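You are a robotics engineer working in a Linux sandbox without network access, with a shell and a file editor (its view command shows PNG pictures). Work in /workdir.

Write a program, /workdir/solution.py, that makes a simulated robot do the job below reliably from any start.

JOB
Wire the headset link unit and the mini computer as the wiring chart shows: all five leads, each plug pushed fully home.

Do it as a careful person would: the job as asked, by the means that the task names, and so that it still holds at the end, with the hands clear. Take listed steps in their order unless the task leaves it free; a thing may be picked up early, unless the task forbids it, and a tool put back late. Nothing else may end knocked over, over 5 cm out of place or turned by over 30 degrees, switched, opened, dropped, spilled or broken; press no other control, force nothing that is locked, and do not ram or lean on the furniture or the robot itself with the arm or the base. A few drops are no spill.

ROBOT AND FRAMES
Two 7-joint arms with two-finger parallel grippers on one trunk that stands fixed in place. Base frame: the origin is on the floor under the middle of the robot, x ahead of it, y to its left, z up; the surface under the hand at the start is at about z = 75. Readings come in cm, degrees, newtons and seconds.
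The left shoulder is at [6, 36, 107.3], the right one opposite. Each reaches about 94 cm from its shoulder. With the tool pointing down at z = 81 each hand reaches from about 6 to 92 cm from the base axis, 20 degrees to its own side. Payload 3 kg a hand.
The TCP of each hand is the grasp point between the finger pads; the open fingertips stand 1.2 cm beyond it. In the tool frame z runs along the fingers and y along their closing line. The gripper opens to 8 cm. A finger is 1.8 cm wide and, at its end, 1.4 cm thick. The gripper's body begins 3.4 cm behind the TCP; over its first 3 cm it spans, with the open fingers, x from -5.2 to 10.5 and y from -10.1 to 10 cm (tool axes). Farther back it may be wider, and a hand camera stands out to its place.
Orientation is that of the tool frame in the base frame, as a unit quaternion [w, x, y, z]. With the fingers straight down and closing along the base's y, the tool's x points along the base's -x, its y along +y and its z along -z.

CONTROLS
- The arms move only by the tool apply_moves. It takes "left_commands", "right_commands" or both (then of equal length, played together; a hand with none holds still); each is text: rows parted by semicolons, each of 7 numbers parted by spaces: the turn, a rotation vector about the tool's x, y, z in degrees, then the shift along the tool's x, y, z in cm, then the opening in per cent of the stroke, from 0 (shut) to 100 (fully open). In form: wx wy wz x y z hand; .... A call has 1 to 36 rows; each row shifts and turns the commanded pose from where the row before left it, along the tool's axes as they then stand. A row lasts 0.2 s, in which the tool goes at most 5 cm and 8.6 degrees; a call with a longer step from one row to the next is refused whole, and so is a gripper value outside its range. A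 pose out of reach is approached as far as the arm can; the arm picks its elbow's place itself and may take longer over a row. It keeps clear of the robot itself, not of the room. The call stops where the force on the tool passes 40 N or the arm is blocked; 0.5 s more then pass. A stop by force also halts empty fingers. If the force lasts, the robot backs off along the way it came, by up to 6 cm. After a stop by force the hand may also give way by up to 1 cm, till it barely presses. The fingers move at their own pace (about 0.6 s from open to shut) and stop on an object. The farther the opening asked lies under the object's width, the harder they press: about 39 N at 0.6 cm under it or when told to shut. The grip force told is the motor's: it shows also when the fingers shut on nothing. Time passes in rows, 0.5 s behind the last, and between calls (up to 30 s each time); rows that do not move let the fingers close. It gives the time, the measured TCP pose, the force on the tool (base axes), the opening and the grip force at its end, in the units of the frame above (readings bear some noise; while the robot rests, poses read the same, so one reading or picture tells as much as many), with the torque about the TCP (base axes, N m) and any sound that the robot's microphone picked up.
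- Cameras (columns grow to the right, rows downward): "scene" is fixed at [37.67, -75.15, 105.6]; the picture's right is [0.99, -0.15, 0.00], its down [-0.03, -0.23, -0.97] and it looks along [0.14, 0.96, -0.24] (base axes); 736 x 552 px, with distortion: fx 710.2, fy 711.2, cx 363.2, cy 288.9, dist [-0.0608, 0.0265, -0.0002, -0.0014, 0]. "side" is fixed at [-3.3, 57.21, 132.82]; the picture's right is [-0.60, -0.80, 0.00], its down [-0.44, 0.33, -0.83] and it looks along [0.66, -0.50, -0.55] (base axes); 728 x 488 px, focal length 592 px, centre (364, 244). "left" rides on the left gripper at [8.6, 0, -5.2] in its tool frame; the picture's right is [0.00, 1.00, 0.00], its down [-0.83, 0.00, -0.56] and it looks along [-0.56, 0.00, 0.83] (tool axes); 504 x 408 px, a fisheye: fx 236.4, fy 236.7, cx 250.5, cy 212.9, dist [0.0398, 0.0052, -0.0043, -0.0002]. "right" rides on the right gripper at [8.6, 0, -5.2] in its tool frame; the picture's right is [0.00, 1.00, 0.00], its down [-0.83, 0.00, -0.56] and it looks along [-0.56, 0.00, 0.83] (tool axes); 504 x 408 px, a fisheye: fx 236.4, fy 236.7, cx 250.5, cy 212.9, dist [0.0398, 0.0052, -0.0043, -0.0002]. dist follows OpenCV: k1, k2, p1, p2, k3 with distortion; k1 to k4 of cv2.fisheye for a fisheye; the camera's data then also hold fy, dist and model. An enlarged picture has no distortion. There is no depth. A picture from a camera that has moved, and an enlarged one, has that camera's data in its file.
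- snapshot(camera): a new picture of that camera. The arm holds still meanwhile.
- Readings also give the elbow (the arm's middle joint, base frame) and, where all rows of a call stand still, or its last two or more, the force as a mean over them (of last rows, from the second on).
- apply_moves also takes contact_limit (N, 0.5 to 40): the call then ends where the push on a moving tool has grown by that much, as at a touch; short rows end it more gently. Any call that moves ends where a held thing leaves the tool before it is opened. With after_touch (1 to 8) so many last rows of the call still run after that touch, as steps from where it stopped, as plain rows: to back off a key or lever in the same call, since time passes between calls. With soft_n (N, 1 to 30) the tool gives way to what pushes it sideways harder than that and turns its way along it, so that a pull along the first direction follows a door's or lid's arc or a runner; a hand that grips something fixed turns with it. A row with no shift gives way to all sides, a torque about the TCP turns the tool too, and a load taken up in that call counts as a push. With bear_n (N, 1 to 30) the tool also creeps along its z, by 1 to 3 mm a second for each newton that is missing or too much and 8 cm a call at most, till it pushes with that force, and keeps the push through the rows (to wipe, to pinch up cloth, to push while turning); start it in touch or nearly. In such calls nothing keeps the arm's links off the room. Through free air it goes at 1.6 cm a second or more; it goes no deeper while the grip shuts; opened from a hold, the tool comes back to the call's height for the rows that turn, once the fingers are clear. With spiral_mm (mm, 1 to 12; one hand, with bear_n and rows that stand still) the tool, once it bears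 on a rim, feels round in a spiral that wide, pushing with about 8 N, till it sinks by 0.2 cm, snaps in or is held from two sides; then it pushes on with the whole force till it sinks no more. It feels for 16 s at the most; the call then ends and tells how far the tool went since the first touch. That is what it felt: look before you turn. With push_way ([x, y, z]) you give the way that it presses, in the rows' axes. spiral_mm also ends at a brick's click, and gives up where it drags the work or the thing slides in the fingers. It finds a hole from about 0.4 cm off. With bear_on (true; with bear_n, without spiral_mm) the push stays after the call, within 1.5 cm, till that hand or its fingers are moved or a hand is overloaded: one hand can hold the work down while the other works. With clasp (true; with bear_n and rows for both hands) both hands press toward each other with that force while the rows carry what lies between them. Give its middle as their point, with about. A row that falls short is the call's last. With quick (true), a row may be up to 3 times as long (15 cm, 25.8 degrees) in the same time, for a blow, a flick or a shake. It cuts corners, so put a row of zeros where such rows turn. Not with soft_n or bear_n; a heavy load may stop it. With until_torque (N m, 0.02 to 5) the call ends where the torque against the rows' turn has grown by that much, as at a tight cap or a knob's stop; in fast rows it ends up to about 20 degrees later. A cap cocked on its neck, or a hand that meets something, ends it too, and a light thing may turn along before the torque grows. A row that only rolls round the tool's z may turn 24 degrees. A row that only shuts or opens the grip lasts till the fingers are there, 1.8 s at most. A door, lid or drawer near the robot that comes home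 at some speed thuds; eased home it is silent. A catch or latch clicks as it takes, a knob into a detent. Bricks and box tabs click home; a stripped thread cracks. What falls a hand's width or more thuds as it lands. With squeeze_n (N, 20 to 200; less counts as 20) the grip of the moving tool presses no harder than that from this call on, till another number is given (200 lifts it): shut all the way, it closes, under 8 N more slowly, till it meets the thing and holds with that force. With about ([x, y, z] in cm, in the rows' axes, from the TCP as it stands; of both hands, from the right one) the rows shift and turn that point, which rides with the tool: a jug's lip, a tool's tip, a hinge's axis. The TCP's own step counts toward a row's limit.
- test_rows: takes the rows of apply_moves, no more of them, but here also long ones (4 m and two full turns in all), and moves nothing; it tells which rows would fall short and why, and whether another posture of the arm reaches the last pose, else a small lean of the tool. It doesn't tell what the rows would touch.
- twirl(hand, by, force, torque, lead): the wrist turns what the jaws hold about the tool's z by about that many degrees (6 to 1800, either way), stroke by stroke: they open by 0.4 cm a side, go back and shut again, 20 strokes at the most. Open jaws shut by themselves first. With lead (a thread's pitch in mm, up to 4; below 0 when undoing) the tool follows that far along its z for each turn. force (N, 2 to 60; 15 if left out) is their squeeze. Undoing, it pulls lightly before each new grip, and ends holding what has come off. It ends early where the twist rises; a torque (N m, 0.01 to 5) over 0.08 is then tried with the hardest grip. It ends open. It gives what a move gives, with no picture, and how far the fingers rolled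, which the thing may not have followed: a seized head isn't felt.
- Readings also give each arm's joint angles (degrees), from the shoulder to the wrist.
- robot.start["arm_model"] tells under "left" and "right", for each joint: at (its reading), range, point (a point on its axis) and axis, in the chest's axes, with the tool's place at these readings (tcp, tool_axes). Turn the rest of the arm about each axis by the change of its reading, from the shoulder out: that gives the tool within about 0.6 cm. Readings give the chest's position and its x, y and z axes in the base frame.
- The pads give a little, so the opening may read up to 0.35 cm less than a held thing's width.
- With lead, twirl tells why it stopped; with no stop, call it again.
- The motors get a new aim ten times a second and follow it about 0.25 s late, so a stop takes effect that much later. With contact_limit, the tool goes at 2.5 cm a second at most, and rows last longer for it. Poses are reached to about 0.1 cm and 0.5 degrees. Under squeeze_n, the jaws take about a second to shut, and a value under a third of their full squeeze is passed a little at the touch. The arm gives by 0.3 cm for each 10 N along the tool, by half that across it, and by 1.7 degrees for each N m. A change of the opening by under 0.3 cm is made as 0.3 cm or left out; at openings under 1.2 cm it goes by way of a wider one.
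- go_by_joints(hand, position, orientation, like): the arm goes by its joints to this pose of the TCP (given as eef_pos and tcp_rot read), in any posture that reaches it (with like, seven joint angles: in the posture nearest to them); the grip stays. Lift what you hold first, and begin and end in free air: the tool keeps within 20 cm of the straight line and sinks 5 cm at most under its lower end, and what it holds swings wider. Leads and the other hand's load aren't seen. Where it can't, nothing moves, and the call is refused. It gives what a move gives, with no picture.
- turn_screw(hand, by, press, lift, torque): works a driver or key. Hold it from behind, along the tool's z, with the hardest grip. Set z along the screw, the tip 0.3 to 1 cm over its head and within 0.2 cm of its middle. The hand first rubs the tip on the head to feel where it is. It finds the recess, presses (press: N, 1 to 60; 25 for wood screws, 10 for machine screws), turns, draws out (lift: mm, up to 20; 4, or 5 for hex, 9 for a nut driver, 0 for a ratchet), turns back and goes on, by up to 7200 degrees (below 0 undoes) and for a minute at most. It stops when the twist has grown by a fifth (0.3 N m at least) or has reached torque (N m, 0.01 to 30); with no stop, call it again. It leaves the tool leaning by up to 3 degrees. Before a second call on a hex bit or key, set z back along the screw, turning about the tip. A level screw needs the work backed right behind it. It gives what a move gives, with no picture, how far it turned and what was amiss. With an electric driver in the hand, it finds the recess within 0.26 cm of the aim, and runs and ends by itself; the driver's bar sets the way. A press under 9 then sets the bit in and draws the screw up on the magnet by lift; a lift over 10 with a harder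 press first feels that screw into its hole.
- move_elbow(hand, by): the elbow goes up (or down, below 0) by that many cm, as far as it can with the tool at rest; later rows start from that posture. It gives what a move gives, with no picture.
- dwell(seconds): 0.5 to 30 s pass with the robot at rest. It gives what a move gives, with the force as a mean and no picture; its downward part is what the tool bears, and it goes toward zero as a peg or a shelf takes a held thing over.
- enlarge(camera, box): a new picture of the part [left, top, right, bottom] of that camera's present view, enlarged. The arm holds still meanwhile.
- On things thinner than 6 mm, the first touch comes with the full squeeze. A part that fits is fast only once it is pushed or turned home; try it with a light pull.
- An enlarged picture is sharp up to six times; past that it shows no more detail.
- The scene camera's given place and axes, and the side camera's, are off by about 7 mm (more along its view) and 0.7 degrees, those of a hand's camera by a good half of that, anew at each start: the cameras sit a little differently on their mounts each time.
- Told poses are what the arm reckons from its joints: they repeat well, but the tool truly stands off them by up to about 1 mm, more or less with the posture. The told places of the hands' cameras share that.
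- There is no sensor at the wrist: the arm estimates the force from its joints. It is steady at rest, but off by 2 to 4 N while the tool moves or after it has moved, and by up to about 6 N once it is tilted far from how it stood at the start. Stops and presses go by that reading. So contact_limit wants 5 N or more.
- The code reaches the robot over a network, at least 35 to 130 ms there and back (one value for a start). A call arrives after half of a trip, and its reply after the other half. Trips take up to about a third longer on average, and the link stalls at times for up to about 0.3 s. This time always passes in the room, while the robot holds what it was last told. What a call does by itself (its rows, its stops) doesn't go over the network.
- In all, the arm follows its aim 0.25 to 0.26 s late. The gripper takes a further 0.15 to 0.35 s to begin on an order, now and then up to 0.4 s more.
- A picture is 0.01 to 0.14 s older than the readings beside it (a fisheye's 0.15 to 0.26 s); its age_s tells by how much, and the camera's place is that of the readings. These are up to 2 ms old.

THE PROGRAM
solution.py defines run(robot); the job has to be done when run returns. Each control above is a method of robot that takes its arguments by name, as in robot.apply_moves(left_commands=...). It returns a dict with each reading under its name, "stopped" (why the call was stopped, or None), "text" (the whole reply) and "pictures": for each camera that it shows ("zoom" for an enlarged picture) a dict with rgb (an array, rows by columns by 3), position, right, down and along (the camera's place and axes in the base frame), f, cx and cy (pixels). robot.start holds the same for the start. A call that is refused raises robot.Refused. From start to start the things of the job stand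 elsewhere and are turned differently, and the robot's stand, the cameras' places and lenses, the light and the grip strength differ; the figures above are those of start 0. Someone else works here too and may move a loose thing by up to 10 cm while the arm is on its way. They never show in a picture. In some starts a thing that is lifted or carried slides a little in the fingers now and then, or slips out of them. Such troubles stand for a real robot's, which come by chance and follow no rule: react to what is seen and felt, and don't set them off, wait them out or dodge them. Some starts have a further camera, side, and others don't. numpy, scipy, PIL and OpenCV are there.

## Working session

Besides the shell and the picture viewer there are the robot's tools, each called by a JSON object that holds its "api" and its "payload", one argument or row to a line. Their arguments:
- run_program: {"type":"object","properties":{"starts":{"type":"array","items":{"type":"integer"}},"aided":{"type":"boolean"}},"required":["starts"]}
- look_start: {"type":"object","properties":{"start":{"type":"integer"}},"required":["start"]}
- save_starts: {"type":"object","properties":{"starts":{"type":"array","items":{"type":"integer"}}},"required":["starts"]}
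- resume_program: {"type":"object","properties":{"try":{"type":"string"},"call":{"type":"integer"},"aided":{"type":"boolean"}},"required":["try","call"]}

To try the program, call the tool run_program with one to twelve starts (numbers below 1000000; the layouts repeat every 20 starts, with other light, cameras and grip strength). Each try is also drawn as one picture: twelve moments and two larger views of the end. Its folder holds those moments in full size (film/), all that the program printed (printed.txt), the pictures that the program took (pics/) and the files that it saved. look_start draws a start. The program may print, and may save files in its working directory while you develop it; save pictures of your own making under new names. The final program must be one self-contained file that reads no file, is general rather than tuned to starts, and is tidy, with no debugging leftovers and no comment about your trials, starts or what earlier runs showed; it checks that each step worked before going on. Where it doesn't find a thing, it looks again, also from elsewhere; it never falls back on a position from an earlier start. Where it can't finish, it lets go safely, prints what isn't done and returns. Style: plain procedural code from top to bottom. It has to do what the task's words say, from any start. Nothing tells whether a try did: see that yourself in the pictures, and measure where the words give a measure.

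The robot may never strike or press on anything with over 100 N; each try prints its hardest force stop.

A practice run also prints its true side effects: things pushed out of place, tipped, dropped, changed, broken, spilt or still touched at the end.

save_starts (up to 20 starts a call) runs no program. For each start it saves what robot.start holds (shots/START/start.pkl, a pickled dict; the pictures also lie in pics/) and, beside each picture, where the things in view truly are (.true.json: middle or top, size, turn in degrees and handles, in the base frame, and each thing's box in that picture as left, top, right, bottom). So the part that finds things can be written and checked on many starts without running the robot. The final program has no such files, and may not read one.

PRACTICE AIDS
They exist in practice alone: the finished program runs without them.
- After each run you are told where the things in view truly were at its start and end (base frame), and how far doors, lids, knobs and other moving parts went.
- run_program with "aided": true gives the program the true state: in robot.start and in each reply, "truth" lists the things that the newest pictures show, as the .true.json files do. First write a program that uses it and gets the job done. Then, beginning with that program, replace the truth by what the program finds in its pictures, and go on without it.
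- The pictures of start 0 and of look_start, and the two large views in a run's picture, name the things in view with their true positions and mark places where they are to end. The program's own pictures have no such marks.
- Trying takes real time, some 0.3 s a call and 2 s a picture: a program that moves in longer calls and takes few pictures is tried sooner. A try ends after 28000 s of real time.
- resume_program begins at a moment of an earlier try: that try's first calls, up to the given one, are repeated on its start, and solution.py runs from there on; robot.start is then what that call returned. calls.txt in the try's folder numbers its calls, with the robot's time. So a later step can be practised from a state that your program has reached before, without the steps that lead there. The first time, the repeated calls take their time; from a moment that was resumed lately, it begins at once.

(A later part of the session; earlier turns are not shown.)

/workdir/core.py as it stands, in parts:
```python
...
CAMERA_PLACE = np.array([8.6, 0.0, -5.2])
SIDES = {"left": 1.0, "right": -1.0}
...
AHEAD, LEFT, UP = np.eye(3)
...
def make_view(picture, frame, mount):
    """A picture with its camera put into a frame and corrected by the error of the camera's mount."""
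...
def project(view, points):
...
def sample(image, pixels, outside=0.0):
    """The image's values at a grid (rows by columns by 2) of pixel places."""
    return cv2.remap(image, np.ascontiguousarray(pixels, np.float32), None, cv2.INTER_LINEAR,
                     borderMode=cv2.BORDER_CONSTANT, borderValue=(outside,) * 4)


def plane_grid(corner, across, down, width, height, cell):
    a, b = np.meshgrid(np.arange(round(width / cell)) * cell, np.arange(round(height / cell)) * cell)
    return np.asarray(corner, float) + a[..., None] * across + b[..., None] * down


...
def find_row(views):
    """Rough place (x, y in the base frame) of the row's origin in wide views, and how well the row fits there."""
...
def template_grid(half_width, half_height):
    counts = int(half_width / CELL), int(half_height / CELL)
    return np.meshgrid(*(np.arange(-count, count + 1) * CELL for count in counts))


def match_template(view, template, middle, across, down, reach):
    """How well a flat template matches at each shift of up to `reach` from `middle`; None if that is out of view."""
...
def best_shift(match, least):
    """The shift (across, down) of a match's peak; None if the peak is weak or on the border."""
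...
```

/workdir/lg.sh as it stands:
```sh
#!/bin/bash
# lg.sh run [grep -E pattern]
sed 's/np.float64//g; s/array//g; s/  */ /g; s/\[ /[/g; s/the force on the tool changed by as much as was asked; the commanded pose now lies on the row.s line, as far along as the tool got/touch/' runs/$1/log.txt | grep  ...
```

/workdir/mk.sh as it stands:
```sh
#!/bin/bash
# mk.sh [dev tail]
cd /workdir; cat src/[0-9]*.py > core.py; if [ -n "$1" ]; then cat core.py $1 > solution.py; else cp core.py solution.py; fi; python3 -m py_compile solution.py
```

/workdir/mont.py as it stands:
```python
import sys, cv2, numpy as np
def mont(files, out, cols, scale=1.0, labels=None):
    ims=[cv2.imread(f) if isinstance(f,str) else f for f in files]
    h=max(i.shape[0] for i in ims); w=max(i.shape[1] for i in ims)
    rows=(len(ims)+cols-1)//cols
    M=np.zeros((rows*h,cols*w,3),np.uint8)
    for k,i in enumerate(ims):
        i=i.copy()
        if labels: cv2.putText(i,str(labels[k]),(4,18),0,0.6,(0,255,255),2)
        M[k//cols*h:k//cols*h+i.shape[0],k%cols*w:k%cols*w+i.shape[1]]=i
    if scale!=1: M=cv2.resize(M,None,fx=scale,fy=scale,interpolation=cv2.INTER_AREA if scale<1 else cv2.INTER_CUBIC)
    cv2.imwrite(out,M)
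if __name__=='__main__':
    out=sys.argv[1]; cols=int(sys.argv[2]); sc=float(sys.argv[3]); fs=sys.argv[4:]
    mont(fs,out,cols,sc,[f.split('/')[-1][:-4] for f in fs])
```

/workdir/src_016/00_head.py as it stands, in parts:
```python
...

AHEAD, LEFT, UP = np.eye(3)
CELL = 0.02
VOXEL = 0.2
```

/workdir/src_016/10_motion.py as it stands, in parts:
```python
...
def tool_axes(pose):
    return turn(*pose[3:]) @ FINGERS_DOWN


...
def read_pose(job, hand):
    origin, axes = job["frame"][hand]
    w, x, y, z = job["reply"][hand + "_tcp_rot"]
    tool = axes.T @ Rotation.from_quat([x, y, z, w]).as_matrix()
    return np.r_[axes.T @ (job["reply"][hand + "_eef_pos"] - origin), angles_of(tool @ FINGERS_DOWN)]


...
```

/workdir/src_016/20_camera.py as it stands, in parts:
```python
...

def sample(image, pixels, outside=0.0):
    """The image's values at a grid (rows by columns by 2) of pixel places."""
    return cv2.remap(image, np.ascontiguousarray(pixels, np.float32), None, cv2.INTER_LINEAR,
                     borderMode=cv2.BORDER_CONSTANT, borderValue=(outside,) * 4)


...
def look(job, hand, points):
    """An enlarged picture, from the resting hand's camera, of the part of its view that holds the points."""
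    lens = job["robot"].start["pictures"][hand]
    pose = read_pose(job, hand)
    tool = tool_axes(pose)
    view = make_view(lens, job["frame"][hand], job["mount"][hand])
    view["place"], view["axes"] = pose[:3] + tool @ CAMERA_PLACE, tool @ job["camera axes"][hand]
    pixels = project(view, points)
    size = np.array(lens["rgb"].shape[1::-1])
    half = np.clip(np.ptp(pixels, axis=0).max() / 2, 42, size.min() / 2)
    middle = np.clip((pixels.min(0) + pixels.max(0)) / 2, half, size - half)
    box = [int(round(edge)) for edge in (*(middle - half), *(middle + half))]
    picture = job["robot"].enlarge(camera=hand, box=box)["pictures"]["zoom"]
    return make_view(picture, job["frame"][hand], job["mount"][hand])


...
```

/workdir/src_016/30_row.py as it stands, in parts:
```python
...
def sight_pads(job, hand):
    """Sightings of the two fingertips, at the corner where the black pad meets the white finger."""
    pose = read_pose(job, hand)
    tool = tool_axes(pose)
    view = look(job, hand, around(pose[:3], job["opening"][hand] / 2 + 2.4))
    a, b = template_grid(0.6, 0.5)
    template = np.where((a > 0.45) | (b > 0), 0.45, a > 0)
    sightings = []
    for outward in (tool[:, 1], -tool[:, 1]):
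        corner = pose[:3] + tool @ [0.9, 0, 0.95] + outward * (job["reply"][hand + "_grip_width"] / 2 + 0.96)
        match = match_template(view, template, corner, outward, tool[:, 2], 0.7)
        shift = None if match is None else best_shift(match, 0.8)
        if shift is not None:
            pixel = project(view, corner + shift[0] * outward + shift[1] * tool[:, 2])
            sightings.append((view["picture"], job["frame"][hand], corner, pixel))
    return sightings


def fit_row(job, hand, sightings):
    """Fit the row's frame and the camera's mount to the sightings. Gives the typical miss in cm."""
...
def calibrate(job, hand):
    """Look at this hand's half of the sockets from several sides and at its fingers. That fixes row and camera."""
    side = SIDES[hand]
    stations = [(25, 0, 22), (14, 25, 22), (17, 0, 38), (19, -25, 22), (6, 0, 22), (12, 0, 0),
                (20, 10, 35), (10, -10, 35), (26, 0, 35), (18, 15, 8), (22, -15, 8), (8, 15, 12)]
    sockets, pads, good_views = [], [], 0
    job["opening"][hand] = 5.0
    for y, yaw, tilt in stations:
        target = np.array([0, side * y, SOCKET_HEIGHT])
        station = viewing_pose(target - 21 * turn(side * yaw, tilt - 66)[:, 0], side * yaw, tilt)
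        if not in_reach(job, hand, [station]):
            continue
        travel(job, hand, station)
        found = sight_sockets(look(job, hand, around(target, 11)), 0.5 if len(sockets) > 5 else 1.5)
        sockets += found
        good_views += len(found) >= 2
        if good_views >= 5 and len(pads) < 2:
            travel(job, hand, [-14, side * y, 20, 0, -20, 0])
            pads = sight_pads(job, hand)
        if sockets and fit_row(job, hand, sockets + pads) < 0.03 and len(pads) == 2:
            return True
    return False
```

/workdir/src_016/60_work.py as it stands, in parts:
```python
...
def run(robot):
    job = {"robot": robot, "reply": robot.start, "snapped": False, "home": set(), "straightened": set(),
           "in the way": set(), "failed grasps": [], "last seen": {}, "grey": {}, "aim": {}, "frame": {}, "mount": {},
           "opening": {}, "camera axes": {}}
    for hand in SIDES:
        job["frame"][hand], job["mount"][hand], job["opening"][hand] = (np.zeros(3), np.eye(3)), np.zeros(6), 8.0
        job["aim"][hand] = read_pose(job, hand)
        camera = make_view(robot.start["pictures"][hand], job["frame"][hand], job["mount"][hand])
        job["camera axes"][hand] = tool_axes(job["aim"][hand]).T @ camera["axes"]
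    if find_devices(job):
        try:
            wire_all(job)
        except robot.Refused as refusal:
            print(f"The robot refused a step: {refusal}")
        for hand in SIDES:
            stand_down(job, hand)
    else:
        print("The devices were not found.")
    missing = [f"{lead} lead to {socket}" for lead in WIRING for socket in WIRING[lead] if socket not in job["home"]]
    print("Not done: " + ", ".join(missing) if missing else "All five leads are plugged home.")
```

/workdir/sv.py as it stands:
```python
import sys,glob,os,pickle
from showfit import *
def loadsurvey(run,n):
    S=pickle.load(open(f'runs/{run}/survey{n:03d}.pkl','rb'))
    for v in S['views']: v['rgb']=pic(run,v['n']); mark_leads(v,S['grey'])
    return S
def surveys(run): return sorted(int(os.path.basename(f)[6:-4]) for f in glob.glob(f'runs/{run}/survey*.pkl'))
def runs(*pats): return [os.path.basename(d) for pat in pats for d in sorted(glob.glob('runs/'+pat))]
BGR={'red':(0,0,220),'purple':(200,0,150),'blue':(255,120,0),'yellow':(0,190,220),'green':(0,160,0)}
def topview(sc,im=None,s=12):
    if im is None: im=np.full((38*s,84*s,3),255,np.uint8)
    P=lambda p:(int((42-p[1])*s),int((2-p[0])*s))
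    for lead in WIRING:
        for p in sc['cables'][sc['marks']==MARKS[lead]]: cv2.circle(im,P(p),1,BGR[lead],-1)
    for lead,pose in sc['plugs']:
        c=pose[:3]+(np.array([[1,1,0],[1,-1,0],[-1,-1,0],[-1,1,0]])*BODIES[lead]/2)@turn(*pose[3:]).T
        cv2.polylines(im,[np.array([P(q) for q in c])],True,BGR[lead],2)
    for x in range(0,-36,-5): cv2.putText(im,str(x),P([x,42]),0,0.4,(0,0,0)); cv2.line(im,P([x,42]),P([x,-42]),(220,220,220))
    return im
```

View /workdir/v/a.png

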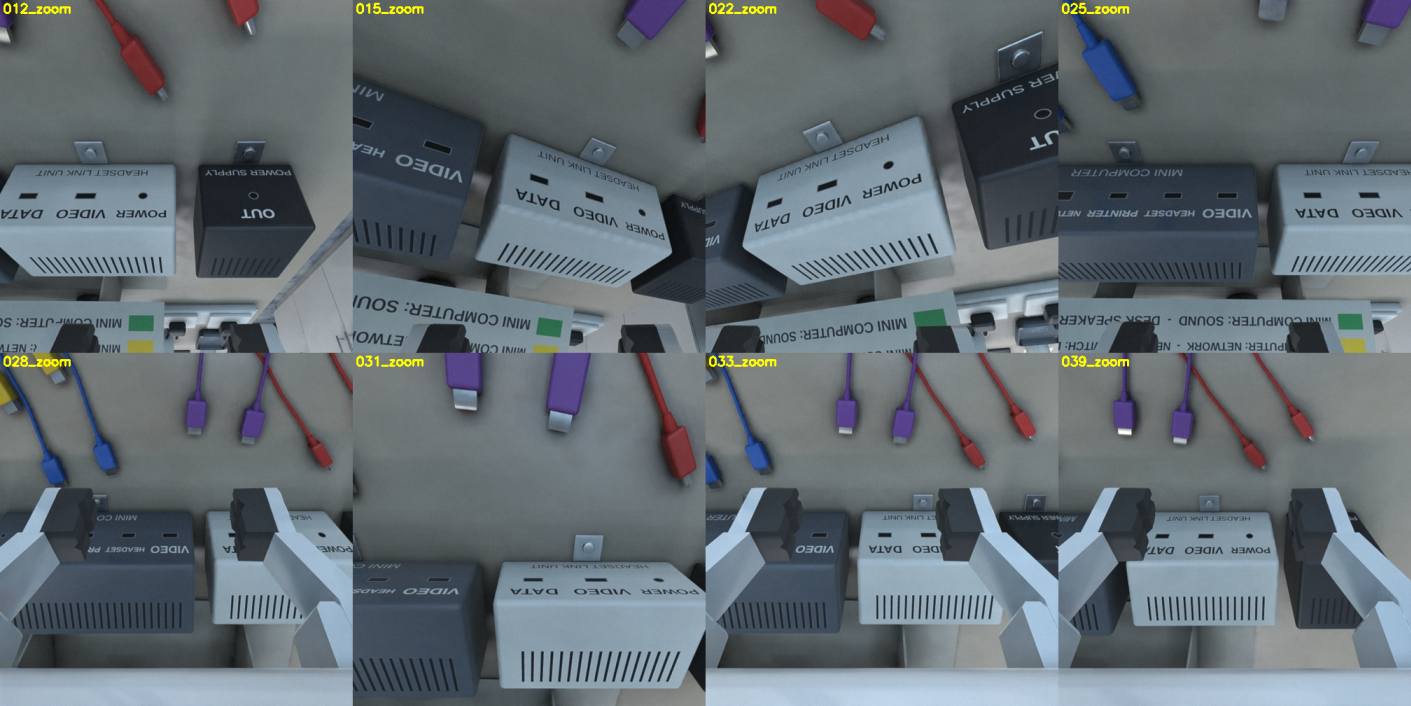

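```bash
cd /workdir && cat > t_pad2.py <<'E'
import sys,glob,json,re,cv2,numpy as np,core
from core import *
from mont import mont
np.set_printoptions(suppress=True,linewidth=200,precision=2)
def zooms(run):
    calls=[int(l.split()[0]) for l in open(f'runs/{run}/calls.txt') if 'enlarge' in l]
    files=sorted(glob.glob(f'runs/{run}/pics/*_zoom.png'),key=lambda f:int(f.split('/')[-1].split('_')[0]))
    return list(zip(calls,files))
def load(f):
    p=json.load(open(f[:-3]+'json')); p['rgb']=cv2.imread(f)[:,:,::-1].copy(); return p
def padviews(run):
    cal=[(int(m[1]),m[2],np.array(m[3].split(),float),np.array(m[4].split(),float)) for m in re.finditer(r'#(\d+) calibrate (\w+) \w+ \[(.*?)\] \[(.*?)\]',open(f'runs/{run}/log.txt').read())]
    out=[]
    for n,f in zooms(run):
        c=[c for c in cal if c[0]>=n]
        if not c: break
        j=json.load(open(f[:-3]+'json'))
        if abs(j['along'][0]-0.2475)<0.03 and abs(j['along'][1])<0.03 and abs(j['position'][2]-102.8)<0.5 and not any(o[0]==c[0][1] for o in out): out.append((c[0][1],load(f),c[0][3]))
    return out
def setup(run,hand,p,mount):
    s=json.load(open(f'runs/{run}/pics/000_{hand}.json'))
    cam=np.array([[0,1,0],[-0.83,0,-0.56],[-0.56,0,0.83]],float).T; cam/=np.linalg.norm(cam,axis=0)
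    A=np.array([p['right'],p['down'],p['along']]).T
    tool=A@cam.T; pos=np.array(p['position'])-tool@CAMERA_PLACE
    return make_view(p,(np.zeros(3),np.eye(3)),mount),pos,tool
if __name__=='__main__':
  ims=[]
  for run in sorted(r.split('/')[-1] for r in glob.glob('runs/01[4-9]_*')):
    for hand,p,mount in padviews(run):
        view,pos,tool=setup(run,hand,p,mount)
        a,b=template_grid(0.6,0.5); template=np.where((a>0.45)|(b>0),0.45,a>0); o=[]
        for outward in (tool[:,1],-tool[:,1]):
            corner=pos+tool@[0.9,0,0.95]+outward*(2.5+0.96)
            m=match_template(view,template,corner,outward,tool[:,2],0.7)
            o+=[None if m is None else (round(float(m.max()),2),best_shift(m,0))]
            if '35' in run or len(ims)<12:
                g=plane_grid(corner-outward*1.3-tool[:,2]*1.2,outward,tool[:,2],2.6,2.4,0.02); ims.append(sample(view['rgb'],project(view,g))[...,::-1].copy())
        print(run,hand[0],mount,*o)
  mont(ims,'v/a.png',8,1.3)
E
python3 t_pad2.py | sed 's/array//g; s/  */ /g'
```

```text
014_start1 l [ 0.29 -0.24 -0.39 -0.05 -0.07 0.06] (0.97, ([0.03, 0.04])) (0.94, ([-0.03, 0.03]))
014_start1 r [-0.04 -0.46 0.05 -0.37 0.11 0.17] (0.47, None) (0.38, None)
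014_start13 l [ 0.54 -0.26 -0.47 -0.17 -0.16 0.1 ] (0.98, ([-0.03, -0.06])) (0.98, ([-0.04, -0.06]))
014_start13 r [ 0.42 -0.64 -1.07 -0.05 -0.32 -0.44] (0.97, ([ 0.02, -0.04])) (0.96, ([-0.07, -0.05]))
014_start15 l [ 0.11 -0.19 -1.1 -0.41 0.07 -0.11] (0.98, ([ 0.01, -0.01])) (0.92, ([-0.01, -0.02]))
014_start15 r [ 0.29 -0.16 -0.79 -0.35 -0.07 -0.31] (0.98, ([0.03, 0.07])) (0.97, ([-0.05, 0.08]))
014_start2 l [ 0.16 0.09 -0.12 0.16 0.17 0.05] (0.97, ([-0.07, -0.04])) (0.98, ([ 0.01, -0.04]))
014_start2 r [0.37 0.28 0.41 0.08 0.23 0.09] (0.98, ([-0.07, 0.03])) (0.98, ([0.01, 0.04]))
014_start3 l [ 0.06 0.22 -0.37 -0.23 -0.14 0.21] (0.98, ([-0. , 0.01])) (0.9, ([-0.04, -0.02]))
014_start3 r [-0.12 0.37 -0.39 -0.4 -0.15 -0.57] (0.98, ([0.02, 0.07])) (0.97, ([-0.08, 0.07]))
014_start4 l [ 0.09 0.22 0.36 -0.54 0.04 -0.06] (0.96, ([0.01, 0.03])) (0.97, ([-0.02, 0.03]))
014_start4 r [0.61 0.23 0.66 0.16 0.07 0.38] (0.94, ([0.06, 0.11])) None
014_start5 l [-0.28 -0.2 0.47 -0.18 -0. -0.24] (0.97, ([-0.01, -0.07])) (0.96, ([-0.08, -0.08]))
014_start5 r [-0.02 -0.36 0.07 -0.16 0.16 0.12] (0.91, ([-0.11, 0.02])) (0.97, ([0.02, 0.05]))
014_start7 l [ 0.21 -0.27 0.07 -0.33 -0.24 -0.4 ] (0.97, ([-0.02, 0.06])) (0.97, ([-0.03, 0.05]))
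014_start7 r [-0.17 -0.3 0.04 0.1 0. -0.22] (0.53, None) (0.48, None)
015_start10 l [-0.2 0.42 0.27 -0.17 -0.29 -0.12] (0.93, ([-0.02, -0. ])) (0.93, ([-0.04, -0.01]))
015_start10 r [-0.23 0.18 -0.34 0.29 0.08 -0.51] (0.98, ([-0.06, -0.04])) (0.98, ([-0.04, -0.04]))
015_start2 l [ 0.16 0.01 -0.08 -0.03 0.25 -0.07] (0.97, ([-0.03, 0.03])) (0.97, ([-0.01, 0.02]))
015_start2 r [ 0.32 0.25 0.42 -0.03 0.35 -0. ] (0.98, ([-0.1 , 0.05])) (0.98, ([0.03, 0.05]))
015_start7 l [ 0.17 -0.22 0.08 -0.46 -0.18 -0.38] (0.97, ([-0.07, -0.02])) (0.97, ([-0.02, -0.03]))
015_start9 l [-0.11 -0.04 -0.1 -0.03 0.05 0.07] (0.98, ([-0.06, -0.06])) (0.99, ([ 0. , -0.06]))
015_start9 r [-0.05 -0.24 0.54 0.06 0.19 0.19] (0.97, ([-0.08, 0.06])) (0.94, ([0.02, 0.07]))
016_start1 l [ 0.31 -0.21 -0.41 0.01 -0.06 0.01] (0.97, ([0.05, 0.02])) (0.94, ([-0.06, -0. ]))
016_start1 r [-0.06 -0.5 0.06 -0.32 0.11 0.22] (0.9, ([0.02, 0.07])) (0.96, ([-0.06, 0.08]))
016_start11 l [-0.49 -0.13 -0.37 -0.22 0.12 0.46] (0.97, ([-0.07, 0. ])) (0.96, ([-0. , 0.01]))
016_start11 r [-0.24 0.44 -0.3 -0.19 0.09 0.38] (0.95, ([ 0.03, -0.04])) (0.98, ([-0.1, -0. ]))
016_start12 l [-0.33 -0.15 0.15 -0.08 -0.08 0.16] (0.94, ([-0.06, -0.01])) (0.97, ([-0.02, -0.01]))
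016_start12 r [-0.37 0.23 0.07 0.01 0.25 0.12] (0.89, ([-0.05, -0.02])) (0.92, ([-0.05, 0. ]))
016_start13 l [ 0.55 -0.31 -0.44 -0.32 -0.22 0.1 ] (0.98, ([-0.03, -0.02])) (0.98, ([-0.03, -0.02]))
016_start13 r [ 0.41 -0.64 -1.09 -0.08 -0.35 -0.4 ] (0.97, ([ 0. , -0.06])) (0.96, ([-0.04, -0.07]))
016_start14 l [-0.26 0.03 0.28 -0.07 -0.14 -0. ] (0.98, ([0. , 0.04])) (0.97, ([-0.04, 0.02]))
016_start14 r [-0.06 0.18 -0.08 -0.28 -0.04 0.26] (0.96, ([-0.01, -0. ])) (0.97, ([-0.08, 0.01]))
016_start15 l [ 0.09 -0.15 -1.03 -0.36 0.17 -0.26] (0.98, ([-0.01, -0.01])) (0.91, ([-0.05, -0.04]))
016_start15 r [ 0.28 -0.14 -0.77 -0.24 -0.02 -0.34] (0.98, ([0.03, 0.08])) (0.98, ([-0.06, 0.09]))
016_start16 l [ 0.27 0.24 0.17 -0.48 -0.1 0.1 ] (0.98, ([-0.03, 0. ])) (0.98, ([-0.01, -0.01]))
016_start16 r [-0.19 -0.39 0.2 -0.38 -0.16 -0.04] (0.97, ([0.03, 0.09])) (0.97, ([-0.07, 0.09]))
016_start17 l [ 0.37 -0.12 -0.19 0.1 0.19 0.21] (0.97, ([-0.06, -0.06])) (0.98, ([-0.04, -0.06]))
016_start17 r [ 0. -0.3 1.07 -0.04 0.32 0.15] (0.98, ([-0.08, 0.02])) (0.95, ([-0.03, 0.02]))
016_start18 l [-0.08 0.19 -0.16 -0.67 0.26 0.22] (0.96, ([0. , 0.05])) (0.96, ([-0. , 0.05]))
016_start18 r [ 0.28 -0.02 -0.21 -0.26 -0.22 0.06] (0.96, ([0.03, 0.13])) (0.94, ([-0.02, 0.13]))
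016_start7 l [ 0.19 -0.2 0.04 -0.39 -0.11 -0.48] (0.97, ([-0.03, -0.04])) (0.97, ([-0.06, -0.06]))
016_start7 r [-0.2 -0.29 0.03 0.13 0.17 -0.19] (0.97, ([0.01, 0.04])) (0.96, ([-0.07, 0.04]))
017_start22 l [ 0.07 -0.01 0.11 0.08 -0.01 0.35] (0.98, ([-0.01, -0.04])) (0.97, ([-0., -0.]))
017_start22 r [ 0.41 -0.44 0.12 -0.36 0.19 0.07] (0.97, ([-0.04, 0.09])) (0.95, ([0.02, 0.1 ]))
017_start25 l [-0.12 0.12 0.21 -0.35 0.17 -0.41] (0.97, ([-0.03, -0.05])) (0.98, ([-0.08, -0.07]))
017_start25 r [ 0.03 -0.03 -0.78 -0.25 0.18 0.13] (0.9, ([-0.08, -0.01])) (0.98, ([-0.04, 0. ]))
017_start27 l [ 0.44 -0.18 -0.43 -0.15 -0.07 -0.24] (0.97, ([-0.05, 0. ])) (0.97, ([-0.05, -0. ]))
017_start27 r [-0.11 -0.03 0.08 0.03 -0.23 0.33] (0.97, ([-0.02, 0.04])) (0.97, ([-0.03, 0.05]))
017_start33 l [ 0.12 0.14 -0. -0.1 0.04 -0.31] (0.98, ([-0. , -0.01])) (0.98, ([-0.04, -0.02]))
017_start33 r [ 0.02 0.06 -0.13 -0.5 -0.28 -0.18] (0.96, ([0.06, 0.07])) (0.98, ([-0.07, 0.05]))
017_start35 l [ 0.53 0.15 0.81 -0.01 0.12 -0.13] (0.98, ([-0. , 0.01])) None
017_start40 l [ 0.1 0.07 -0.37 -0.86 -0.07 0.35] (0.98, ([-0.02, 0.02])) (0.98, ([-0.03, 0.01]))
017_start40 r [ 0.08 0.02 -0.13 -0.14 0.07 0.3 ] (0.94, ([-0.01, 0.02])) (0.96, ([-0.08, 0.03]))
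017_start43 l [-0.24 -0.13 -0.04 0.13 -0.01 0.09] (0.95, ([-0.02, 0.01])) (0.92, ([ 0.01, -0. ]))
017_start43 r [-0.05 -0.37 0.58 -0.41 -0.25 0.07] (0.98, ([-0.04, 0.11])) (0.95, ([0.02, 0.1 ]))
017_start44 l [-0.81 0.09 0.35 -0.84 0.39 -0.52] (0.97, ([-0. , 0.01])) (0.97, ([0.04, 0.02]))
017_start44 r [ 0.24 -0.26 -0.03 -0.47 0.1 -0.02] (0.97, ([0.01, 0.12])) (0.93, ([0. , 0.13]))
017_start46 l [ 0.35 -0.02 -0.17 0.06 -0.03 0.28] (0.96, ([-0.02, -0.03])) (0.98, ([-0.02, -0.04]))
017_start46 r [ 0.04 0.18 -0.19 -0.09 -0.03 0.17] (0.99, ([-0.09, -0. ])) (0.98, ([0.01, 0. ]))
017_start48 l [ 0.07 -0.04 0.12 -0.33 0.01 0.14] (0.98, ([-0.05, -0.02])) (0.98, ([ 0.02, -0.01]))
017_start48 r [-0.23 0.15 0.18 0.03 -0.12 0.14] (0.9, ([0.02, 0.14])) (0.99, ([-0. , 0.16]))
017_start49 l [-0.16 -0.06 0.26 -0.09 0.1 0.55] (0.98, ([-0.04, -0.01])) (0.98, ([-0.02, -0.01]))
017_start49 r [-0.03 0.31 -0.27 -0.37 -0.29 0.18] (0.98, ([-0.09, 0.03])) (0.98, ([0.06, 0.06]))
017_start59 l [-0.13 0.07 -0.25 0.18 -0.19 0.38] (0.98, ([-0.04, -0.01])) (0.98, ([-0.02, 0. ]))
017_start59 r [ 0.36 0.03 0.31 -0.83 -0.33 -0.44] (0.91, ([0.04, 0.11])) (0.98, ([-0.07, 0.11]))
```

```bash
cd /workdir && ./lg.sh 017_start25 '#(1[2-9][0-9]|2[0-3][0-9]) ' 170; echo; ./lg.sh 017_start44 '#(1[2-5][0-9]) ' 230; echo;  ./lg.sh 017_start49 '#(2[89][0-9]|3[0-2][0-9]) ' 170; cat t_v.py t_t.py
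```

```text
 158.2 #125 survey left [4.12 27.79 0. ] r0+2 p0+2 b1+0
 158.2 #125 state purple in [] [-7.4 18.7 0.6 13.1 -3.3 1.7] [-5.9 13.1 0.6 22. -7.2 -6.8] todo ['computer VIDEO', 'link VIDEO']
 158.2 #126 plan computer VIDEO (([-6.7, 12.8, 1.6, 22. , 18. , 0. ]), (3.7), (-2.41), False)
 158.2 #127 plan link VIDEO (([-8.2, 18.5, 1.6, 13.1, 18. , 0. ]), (3.7), (1.17), True)
 163.1 #129 near [0.02 0.02 -0. 0.24 -0.51 -0.02] support 0.96
 169.8 #133 take True [-0.07 -0.05 -0.03] 1.99 2.1 -93 -44 134 139 94 14 -27
 172.5 #135 held [0.02 0. -0.01 -0.01 0.02 -0.18]
 172.5 #135 socket link VIDEO [-0.01 -0. ] width 1.99
 181.5 #145 push 0.62:3 0.14:5 0.11:8 0.14:11 0.27:10* 0.16:15 0.01:22 F [-3. -1. 0.] -98 -40 132 134 81 17 -34
 181.5 #145 plug_in link VIDEO True
 196.7 #154 survey left [4.13 26.5 0. ] r0+1 p1+1 b1+0
 196.7 #154 state purple in [-0.06] [-4.4 12.6 0.6 17.1 -6.7 -6.1] todo ['computer VIDEO']
 196.7 #155 plan computer VIDEO (([-5.2, 12.4, 1.6, 17.1, 18. , 0. ]), (3.7), (-2.31), False)
 196.7 #156 DRAG purple behind 14.5 score 1.3 [-18.3 11.4 -41.9] [-2.9 0.7 -20. ] from [-4.4 12.6 17.1] to [-7.8 8.4 -2.9]
 208.5 #161 take True [-0.04 -0.18 -0.05] 0.27 0.37 -94 -28 143 148 61 19 -49
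 226.8 #168 posture left -38 -65 50 151 45 85 -16
 232.3 #174 survey left [3.6 26.49 0. ] r0+1 p1+1 b1+0
 232.3 #174 state purple in [0.03] [-9.1 3.7 0.6 -39.8 -8.1 -3.9] todo ['computer VIDEO']
 232.3 #175 plan computer VIDEO (([-9.3, 3.8, 1.4, -13.8, 6. , 0. ]), (4.9), (0.5), True)
 236.2 #177 near [-0.03 -0.02 -0.01 1.91 -0.51 0.06] support 0.96
 242.5 #181 take True [0.03 -0.03 -0. ] 2.02 2.1 -76 -58 121 127 82 43 -26
 245.5 #183 held [0.05 0.02 0.38 0.18 19.08 -1.11]
 245.5 #183 socket computer VIDEO [0. 0.01] width 2.02
 245.5 #183 plug_in computer VIDEO False
 266.2 #195 survey left [-5.27 26.52 0. ] r0+1 p1+1 b2+0 y0+1
 266.2 #195 state purple in [-0.01] [-8.6 3.7 0.6 -38.8 -8.6 -1.1] todo ['computer VIDEO']
 266.2 #196 plan computer VIDEO (([-9.1, 3.9, 1.6, -25.8, 24. , 0. ]), (4.2), (-2.74), False)
 266.2 #197 DRAG purple behind 5.5 score 2.5 [-12.8 6.9 -38. ] [1.9 2.3 20. ] from [-8.6 3.7 -38.8] to [-5.9 7.6 -18.8]
 278.9 #202 take True [0.05 0.11 0.05] 0.23 0.37 -79 -48 125 134 72 40 -49
 295.1 #212 survey left [-5.33 26.55 0. ] r0+1 p1+1 b2+0 y0+1
 295.1 #212 state purple in [-0.01] [-6. 7.3 0.7 -18.9 -4.8 -2.5] todo ['computer VIDEO']
 295.1 #213 plan computer VIDEO (([-7.4, 7.8, 1.6, -18.9, 29. , 0. ]), (2.6), (0.0), True)
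 301.3 #215 near [0.1 -0.07 -0. 0.16 -1.09 0. ] support 0.92
 307.8 #219 take True [-0.03 0.02 0.06] 1.99 2.1 -74 -61 123 132 123 27 -64
 310.8 #221 held [-0.09 0.01 0.14 -0.03 -3.25 0.05]
 310.8 #221 socket computer VIDEO [-0.02 0.01] width 1.99
 319.8 #231 push 0.56:4 0.06:9 0.15:12 0.11:15 0.35:14* 0.08:19 0.00:26 F [5. -2. -4.] -79 -58 126 126 101 13 -29
 319.8 #231 plug_in computer VIDEO True

 145.9 #120 survey left [-7.4 21.97 0. ] p0+2 b2+0
 145.9 #120 state blue in [0.09 0.17] todo []
 145.9 #120 order ('purple', 'red', 'yellow', 'green') 2
 152.8 #126 survey left [4.65 27.46 0. ] r0+1 p0+2 b1+0
 152.8 #126 state purple in [] [-11.8 13.6 0.7 0.5 -1.8 -1.4] [-10.7 18.5 0.8 3.5 -0.6 8.8] todo ['computer VIDEO', 'link VIDEO']
 152.8 #127 plan computer VIDEO (([-12.6, 13.6, 1.6, 0.5, 18. , 0. ]), (2.6), (-2.44), False)
 152.8 #128 plan link VIDEO (([-11.5, 18.4, 1.6, 3.5, 18. , 0. ]), (3.7), (0.88), True)
 157.8 #130 near [-0.15 -0.04 -0. -0.2 -0.39 0.17] support 0.96
 164.1 #134 take True [-0.04 -0.03 0.12] 2.02 2.1 -131 -27 151 159 -14 -20 41
 167.2 #136 held [0. 0.02 -0.04 -0.13 0.46 -0.12]
 167.2 #136 socket link VIDEO [0. -0.02] width 2.02
 175.3 #145 STOP left ['left hand out of reach, approached as far as the arm can: row 1 (row 1: joint 3 at its end (1 is at the shoulder); short by 0.3 cm and 0.0 degrees)'] [-2.43 17.47 5.3 -0.2 17.38 0.34] goal [-1.37 17.59 5.33
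 176.1 #146 push 0.58:5 0.09:8 0.13:13 0.11:17 0.02:22 0.40:15* 0.00:15 F [-16. -2. 4.] -150 -23 164 146 -16 -4 32
 176.1 #146 plug_in link VIDEO True
 191.9 #151 posture left -40 -64 46 154 41 82 -21
 197.3 #157 survey left [4.56 26.5 0. ] r0+1 p1+1 b1+0
 197.3 #157 state purple in [0.15] [-6.8 10.1 0.8 -22.5 -1.7 2.2] todo ['computer VIDEO']
 197.3 #158 plan computer VIDEO (([-7.2, 9.9, 1.5, -22.5, 12. , 0. ]), (3.3), (-2.34), False)
 197.3 #159 DRAG purple behind 11.5 score 2.6 [-16.8 15.1 -38.3] [-1.1 -2.8 0. ] from [-6.8 10.1 -22.5] to [-8. 7.4 -22.5]

 395.8 #285 survey right [-27.5 -0.7 0. ] y1+1 g0+2
 395.8 #285 state yellow in [-0.03] [-12.9 -8.7 0.8 34.4 -1.3 1.4] todo ['computer NETWORK']
 395.8 #286 plan computer NETWORK (([-13.5, -9.1, 1.6, 34.4, 18. , 0. ]), (3.2), (1.2), True)
 401.1 #288 near [0.1 0.08 -0. 0.49 -0.2 0.02] support 1.00
 407.8 #292 take True [0.04 -0.04 0. ] 1.49 1.6 28 28 -6 147 -25 -14 14
 409.6 #293 STOP right stopped in row 5 (right hand): the held thing left the tool; the commanded pose is now the measured one [-13.5 -9.62 7.47 28.63 18.22 -0.26] goal [
 409.6 #293 plug_in computer NETWORK False
 422.5 #298 posture right -44 -53 51 147 39 77 -19
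 428.4 #304 survey right [-27.54 0.3 0. ] y1+1 g0+2
 428.4 #304 state yellow in [-0.05] [-12.7 -7.8 0.8 45.7 2.9 -0.9] todo ['computer NETWORK']
 428.4 #305 plan computer NETWORK (([-13.3, -8.3, 1.6, 45.7, 18. , 0. ]), (3.2), (1.14), True)
 434.2 #307 near [0.05 0.04 -0. 0.64 -0.23 -0.01] support 0.96
 440.8 #311 take True [-0.04 0.04 -0.01] 1.49 1.6 12 29 13 147 -4 -12 -19
 445.3 #313 held [-0.01 -0.02 0.02 0.01 0.23 -0.24]
 445.3 #313 socket computer NETWORK [-0.01 0.03] width 1.49
 456.9 #325 push 0.69:-0 0.11:2 0.21:4 0.22:6 0.08:9 0.22:12 0.21:10* 0.07:19 0.00:26 F [-1. -2. -1.] 34 30 -11 128 -22 6 47
 456.9 #325 plug_in computer NETWORK True
from sv import *
run,n,lead=sys.argv[1],int(sys.argv[2]),sys.argv[3]
S=loadsurvey(run,n); a=S['args']; back=a[2] if len(a)>2 else 0
sc=read_scene(S['views'],[-34-back,a[0],0.1],[-0.1,a[1],7]) if len(sys.argv)>4 else S['scene']
ims=[]
for v in S['views']:
    im=bright(v['rgb'],1.4)
    for l,p in sc['plugs']: draw(v,l,p,im,(255,255,255))
    ims.append(im[::-1,::-1].copy())
mont(ims,'v/a.png',3,1.0)
t=topview(sc,s=18); cv2.imwrite('v/a.png',np.vstack([cv2.imread('v/a.png')[:,:1512],t[:560,:1512]]))
for p in sc['loose'][lead]:
    g=plan_grasps(sc,lead,p,WIRING[lead][1]); print(p,[(x['pose'],round(x['score'],2),x['clean']) for x in g[:2]])
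from sv import *
# t_t.py run y0 n...   top views of the middle picture of each survey
run=sys.argv[1]; y0=float(sys.argv[2]); ns=list(map(int,sys.argv[3:])) or surveys(run); ims=[]
for n in ns:
    S=pickle.load(open(f'runs/{run}/survey{n:03d}.pkl','rb')); v=S['views'][1]; v['rgb']=pic(run,v['n'])
    ims.append(bright(sample(v['rgb'],project(v,plane_grid([4,y0+15,1],-LEFT,-AHEAD,30,32,0.1))),1.4))
mont(ims,'v/a.png',5,1,ns)
```

```bash
cd /workdir && python3 - <<'E'
import re
def sub(f,a,b):
    s=open(f).read(); assert s.count(a)==1,(f,a,s.count(a)); open(f,'w').write(s.replace(a,b))
sub('src/20_camera.py','''    lens = job["robot"].start["pictures"][hand]
    pose = read_pose(job, hand)
    tool = tool_axes(pose)
    view = make_view(lens, job["frame"][hand], job["mount"][hand])
    view["place"], view["axes"] = pose[:3] + tool @ CAMERA_PLACE, tool @ job["camera axes"][hand]
    pixels = project(view, points)
    size = np.array(lens["rgb"].shape[1::-1])
''','''    pose = read_pose(job, hand)
    right, down, along = (tool_axes(pose) @ job["camera axes"][hand]).T
    camera = {**job["robot"].start["pictures"][hand], "position": pose[:3] + tool_axes(pose) @ CAMERA_PLACE,
              "right": right, "down": down, "along": along}
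    pixels = project(make_view(camera, BASE_FRAME, job["mount"][hand]), points)
    size = np.array(camera["rgb"].shape[1::-1])
''')
sub('src/00_head.py','AHEAD, LEFT, UP = np.eye(3)\n','AHEAD, LEFT, UP = np.eye(3)\nBASE_FRAME = (np.zeros(3), np.eye(3))\n')
sub('src/60_work.py','= (np.zeros(3), np.eye(3)), np.zeros(6), 8.0','= BASE_FRAME, np.zeros(6), 8.0')
sub('src/30_row.py','job["opening"][hand] / 2 + 2.4))','job["opening"][hand] / 2 + 3.2))')
sub('src/30_row.py','''        if sockets and fit_row(job, hand, sockets + pads) < 0.03 and len(pads) == 2:
''','''        if sockets and fit_row(job, hand, sockets + pads) < 0.03 and (len(pads) == 2 or good_views >= 8):
''')
E
grep -n "sight_lines" src/*.py; ./mk.sh dev2.py; cat t_row.py t_first.py | head -70; python3 t_hv.py 017_start25:183 017_start25:221
```

```text
src/20_camera.py:27:def sight_lines(view, pixels):
from core import *
import pickle,time
I=(np.zeros(3),np.eye(3))
for i in range(20):
    d=pickle.load(open(f'shots/{i}/start.pkl','rb'))
    t=time.time()
    vs=[make_view(d['pictures'][h],I,np.zeros(6)) for h in SIDES]
    print(i,find_row(vs,75.0),[find_row([v],75.0) for v in vs],round(time.time()-t,1))
from sv import *
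ims=[];names=[]
for run in runs(*sys.argv[1:]):
    ns=surveys(run)[:2]; im=None
    for n in ns:
        S=pickle.load(open(f'runs/{run}/survey{n:03d}.pkl','rb')); im=topview(S['scene'],im,s=8)
    ims.append(im); names.append(run)
mont(ims,'v/a.png',3,1,names)
017_start25:183 [ 0.05  0.02  0.38  0.18 19.08 -1.11]
017_start25:221 [-0.09  0.01  0.14 -0.03 -3.25  0.05]
```

{"api": "save_starts", "payload": {
  "starts": [200,201,202,203,204,205,206,207,208,209,210,211,212,213,214,215,216,217,218,219]
}}

```text
shots/200: start.pkl, pics/000_scene.true.json, pics/000_right.true.json, pics/000_left.true.json, pics/000_side.true.json
shots/201: start.pkl, pics/000_scene.true.json, pics/000_right.true.json, pics/000_left.true.json, pics/000_side.true.json
shots/202: start.pkl, pics/000_scene.true.json, pics/000_right.true.json, pics/000_left.true.json, pics/000_side.true.json
shots/203: start.pkl, pics/000_scene.true.json, pics/000_right.true.json, pics/000_left.true.json, pics/000_side.true.json
shots/204: start.pkl, pics/000_scene.true.json, pics/000_right.true.json, pics/000_left.true.json, pics/000_side.true.json
shots/205: start.pkl, pics/000_scene.true.json, pics/000_right.true.json, pics/000_left.true.json, pics/000_side.true.json
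shots/206: start.pkl, pics/000_scene.true.json, pics/000_right.true.json, pics/000_left.true.json, pics/000_side.true.json
shots/207: start.pkl, pics/000_scene.true.json, pics/000_right.true.json, pics/000_left.true.json, pics/000_side.true.json
shots/208: start.pkl, pics/000_scene.true.json, pics/000_right.true.json, pics/000_left.true.json, pics/000_side.true.json
shots/209: start.pkl, pics/000_scene.true.json, pics/000_right.true.json, pics/000_left.true.json, pics/000_side.true.json
shots/210: start.pkl, pics/000_scene.true.json, pics/000_right.true.json, pics/000_left.true.json, pics/000_side.true.json
shots/211: start.pkl, pics/000_scene.true.json, pics/000_right.true.json, pics/000_left.true.json, pics/000_side.true.json
shots/212: start.pkl, pics/000_scene.true.json, pics/000_right.true.json, pics/000_left.true.json, pics/000_side.true.json
shots/213: start.pkl, pics/000_scene.true.json, pics/000_right.true.json, pics/000_left.true.json, pics/000_side.true.json
shots/214: start.pkl, pics/000_scene.true.json, pics/000_right.true.json, pics/000_left.true.json, pics/000_side.true.json
shots/215: start.pkl, pics/000_scene.true.json, pics/000_right.true.json, pics/000_left.true.json, pics/000_side.true.json
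shots/216: start.pkl, pics/000_scene.true.json, pics/000_right.true.json, pics/000_left.true.json, pics/000_side.true.json
shots/217: start.pkl, pics/000_scene.true.json, pics/000_right.true.json, pics/000_left.true.json, pics/000_side.true.json
shots/218: start.pkl, pics/000_scene.true.json, pics/000_right.true.json, pics/000_left.true.json, pics/000_side.true.json
shots/219: start.pkl, pics/000_scene.true.json, pics/000_right.true.json, pics/000_left.true.json, pics/000_side.true.json
```

{"api": "save_starts", "payload": {
  "starts": [220,221,222,223,224,225,226,227,228,229,230,231,232,233,234,235,236,237,238,239]
}}

```text
shots/220: start.pkl, pics/000_scene.true.json, pics/000_right.true.json, pics/000_left.true.json, pics/000_side.true.json
shots/221: start.pkl, pics/000_scene.true.json, pics/000_right.true.json, pics/000_left.true.json, pics/000_side.true.json
shots/222: start.pkl, pics/000_scene.true.json, pics/000_right.true.json, pics/000_left.true.json, pics/000_side.true.json
shots/223: start.pkl, pics/000_scene.true.json, pics/000_right.true.json, pics/000_left.true.json, pics/000_side.true.json
shots/224: start.pkl, pics/000_scene.true.json, pics/000_right.true.json, pics/000_left.true.json, pics/000_side.true.json
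shots/225: start.pkl, pics/000_scene.true.json, pics/000_right.true.json, pics/000_left.true.json, pics/000_side.true.json
shots/226: start.pkl, pics/000_scene.true.json, pics/000_right.true.json, pics/000_left.true.json, pics/000_side.true.json
shots/227: start.pkl, pics/000_scene.true.json, pics/000_right.true.json, pics/000_left.true.json, pics/000_side.true.json
shots/228: start.pkl, pics/000_scene.true.json, pics/000_right.true.json, pics/000_left.true.json, pics/000_side.true.json
shots/229: start.pkl, pics/000_scene.true.json, pics/000_right.true.json, pics/000_left.true.json, pics/000_side.true.json
shots/230: start.pkl, pics/000_scene.true.json, pics/000_right.true.json, pics/000_left.true.json, pics/000_side.true.json
shots/231: start.pkl, pics/000_scene.true.json, pics/000_right.true.json, pics/000_left.true.json, pics/000_side.true.json
shots/232: start.pkl, pics/000_scene.true.json, pics/000_right.true.json, pics/000_left.true.json, pics/000_side.true.json
shots/233: start.pkl, pics/000_scene.true.json, pics/000_right.true.json, pics/000_left.true.json, pics/000_side.true.json
shots/234: start.pkl, pics/000_scene.true.json, pics/000_right.true.json, pics/000_left.true.json, pics/000_side.true.json
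shots/235: start.pkl, pics/000_scene.true.json, pics/000_right.true.json, pics/000_left.true.json, pics/000_side.true.json
shots/236: start.pkl, pics/000_scene.true.json, pics/000_right.true.json, pics/000_left.true.json, pics/000_side.true.json
shots/237: start.pkl, pics/000_scene.true.json, pics/000_right.true.json, pics/000_left.true.json, pics/000_side.true.json
shots/238: start.pkl, pics/000_scene.true.json, pics/000_right.true.json, pics/000_left.true.json, pics/000_side.true.json
shots/239: start.pkl, pics/000_scene.true.json, pics/000_right.true.json, pics/000_left.true.json, pics/000_side.true.json
```

{"api": "save_starts", "payload": {
  "starts": [240,241,242,243,244,245,246,247,248,249,250,251,252,253,254,255,256,257,258,259]
}}

```text
shots/240: start.pkl, pics/000_scene.true.json, pics/000_right.true.json, pics/000_left.true.json, pics/000_side.true.json
shots/241: start.pkl, pics/000_scene.true.json, pics/000_right.true.json, pics/000_left.true.json, pics/000_side.true.json
shots/242: start.pkl, pics/000_scene.true.json, pics/000_right.true.json, pics/000_left.true.json, pics/000_side.true.json
shots/243: start.pkl, pics/000_scene.true.json, pics/000_right.true.json, pics/000_left.true.json, pics/000_side.true.json
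shots/244: start.pkl, pics/000_scene.true.json, pics/000_right.true.json, pics/000_left.true.json, pics/000_side.true.json
shots/245: start.pkl, pics/000_scene.true.json, pics/000_right.true.json, pics/000_left.true.json, pics/000_side.true.json
shots/246: start.pkl, pics/000_scene.true.json, pics/000_right.true.json, pics/000_left.true.json, pics/000_side.true.json
shots/247: start.pkl, pics/000_scene.true.json, pics/000_right.true.json, pics/000_left.true.json, pics/000_side.true.json
shots/248: start.pkl, pics/000_scene.true.json, pics/000_right.true.json, pics/000_left.true.json, pics/000_side.true.json
shots/249: start.pkl, pics/000_scene.true.json, pics/000_right.true.json, pics/000_left.true.json, pics/000_side.true.json
shots/250: start.pkl, pics/000_scene.true.json, pics/000_right.true.json, pics/000_left.true.json, pics/000_side.true.json
shots/251: start.pkl, pics/000_scene.true.json, pics/000_right.true.json, pics/000_left.true.json, pics/000_side.true.json
shots/252: start.pkl, pics/000_scene.true.json, pics/000_right.true.json, pics/000_left.true.json, pics/000_side.true.json
shots/253: start.pkl, pics/000_scene.true.json, pics/000_right.true.json, pics/000_left.true.json, pics/000_side.true.json
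shots/254: start.pkl, pics/000_scene.true.json, pics/000_right.true.json, pics/000_left.true.json, pics/000_side.true.json
shots/255: start.pkl, pics/000_scene.true.json, pics/000_right.true.json, pics/000_left.true.json, pics/000_side.true.json
shots/256: start.pkl, pics/000_scene.true.json, pics/000_right.true.json, pics/000_left.true.json, pics/000_side.true.json
shots/257: start.pkl, pics/000_scene.true.json, pics/000_right.true.json, pics/000_left.true.json, pics/000_side.true.json
shots/258: start.pkl, pics/000_scene.true.json, pics/000_right.true.json, pics/000_left.true.json, pics/000_side.true.json
shots/259: start.pkl, pics/000_scene.true.json, pics/000_right.true.json, pics/000_left.true.json, pics/000_side.true.json
```

```bash
cd /workdir && python3 - <<'E'
s=open('src/20_camera.py').read()
a=s.index('def sight_lines'); b=s.index('def sample(')
open('src/20_camera.py','w').write(s[:a]+s[b:])
E
./mk.sh dev2.py; cat > t_row2.py <<'E'
from core import *
import pickle,time,sys,json
np.set_printoptions(suppress=True,linewidth=200,precision=2)
rows=[]
for i in map(int,sys.argv[1:]):
    d=pickle.load(open(f'shots/{i}/start.pkl','rb'))
    vs=[make_view(d['pictures'][h],BASE_FRAME,np.zeros(6)) for h in SIDES]
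    p,s=find_row(vs)
    err=np.array([(p[0]-1.5+2.5)%5-2.5,(p[1]-0.5+2.5)%5-2.5])
    o=[]
    for v in vs:
        pts=plane_grid([p[0]-28,p[1]-36,75],AHEAD,LEFT,24,72,1.0)
        seen=sample(v['rgb'],project(v,pts)).reshape(-1,3); g=np.median(seen[seen.sum(1)>0],0)
        y=v['rgb'].astype(np.float32).mean(2)
        hp=y-cv2.GaussianBlur(y,(0,0),1.0); mp=cv2.GaussianBlur(y,(0,0),1.0)-cv2.GaussianBlur(y,(0,0),3.0)
        o+=[g.mean(),g[0]/g[2],np.median(abs(hp))/g.mean()*100,np.percentile(abs(hp),99)/np.percentile(abs(mp),99)]
    rows.append([i,*p,s,*err,*o])
R=np.array(rows)
print('score min',R[:,3].min(),'err max',abs(R[:,4:6]).max(0),'x',sorted(set(np.round(R[:,1]/5-0.3)*5+1.5)),'y',sorted(set(np.round(R[:,2]/5-0.1)*5+.5)))
for k,n in enumerate(['bright','r/b','noise','sharp']):
    for h,off in (('l',6),('r',10)):
        o=np.argsort(R[:,off+k]); print(n,h,[(int(R[j,0]),round(R[j,off+k],2)) for j in [*o[:3],*o[-3:]]],'median %.2f'%np.median(R[:,off+k]))
o=np.argsort(R[:,3])[:5]; print(R[o,:6])
E
python3 t_row2.py $(seq 200 259) $(seq 0 19) | sed 's/np.float64//g'
```

```text
score min 0.6996168693707117 err max [0.75 1.  ] x [(56.5), (61.5), (66.5), (71.5)] y [(-4.5), (0.5), (5.5), (10.5)]
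bright l [(237, (81.67)), (3, (83.33)), (218, (84.33)), (224, (146.0)), (202, (147.0)), (211, (148.67))] median 115.33
bright r [(256, (81.0)), (236, (87.67)), (223, (90.33)), (224, (147.0)), (208, (151.0)), (241, (168.67))] median 114.42
r/b l [(247, (0.82)), (257, (0.84)), (212, (0.84)), (253, (1.11)), (218, (1.15)), (249, (1.23))] median 0.93
r/b r [(236, (0.79)), (246, (0.84)), (207, (0.85)), (249, (1.08)), (202, (1.11)), (253, (1.13))] median 0.93
noise l [(217, (0.41)), (254, (0.41)), (202, (0.48)), (238, (1.25)), (236, (1.28)), (15, (1.29))] median 0.80
noise r [(241, (0.34)), (206, (0.36)), (255, (0.42)), (237, (1.26)), (216, (1.29)), (3, (1.35))] median 0.70
sharp l [(219, (0.38)), (14, (0.42)), (9, (0.43)), (221, (1.03)), (241, (1.04)), (11, (1.1))] median 0.67
sharp r [(11, (0.37)), (5, (0.38)), (213, (0.39)), (228, (1.08)), (242, (1.1)), (258, (1.2))] median 0.68
[[245.    57.     0.5    0.7    0.5    0.  ]
 [256.    67.25  -4.75   0.7    0.75  -0.25]
 [218.    56.25   0.75   0.7   -0.25   0.25]
 [228.    71.5    0.5    0.72   0.     0.  ]
 [236.    66.5   -4.25   0.72   0.     0.25]]
```

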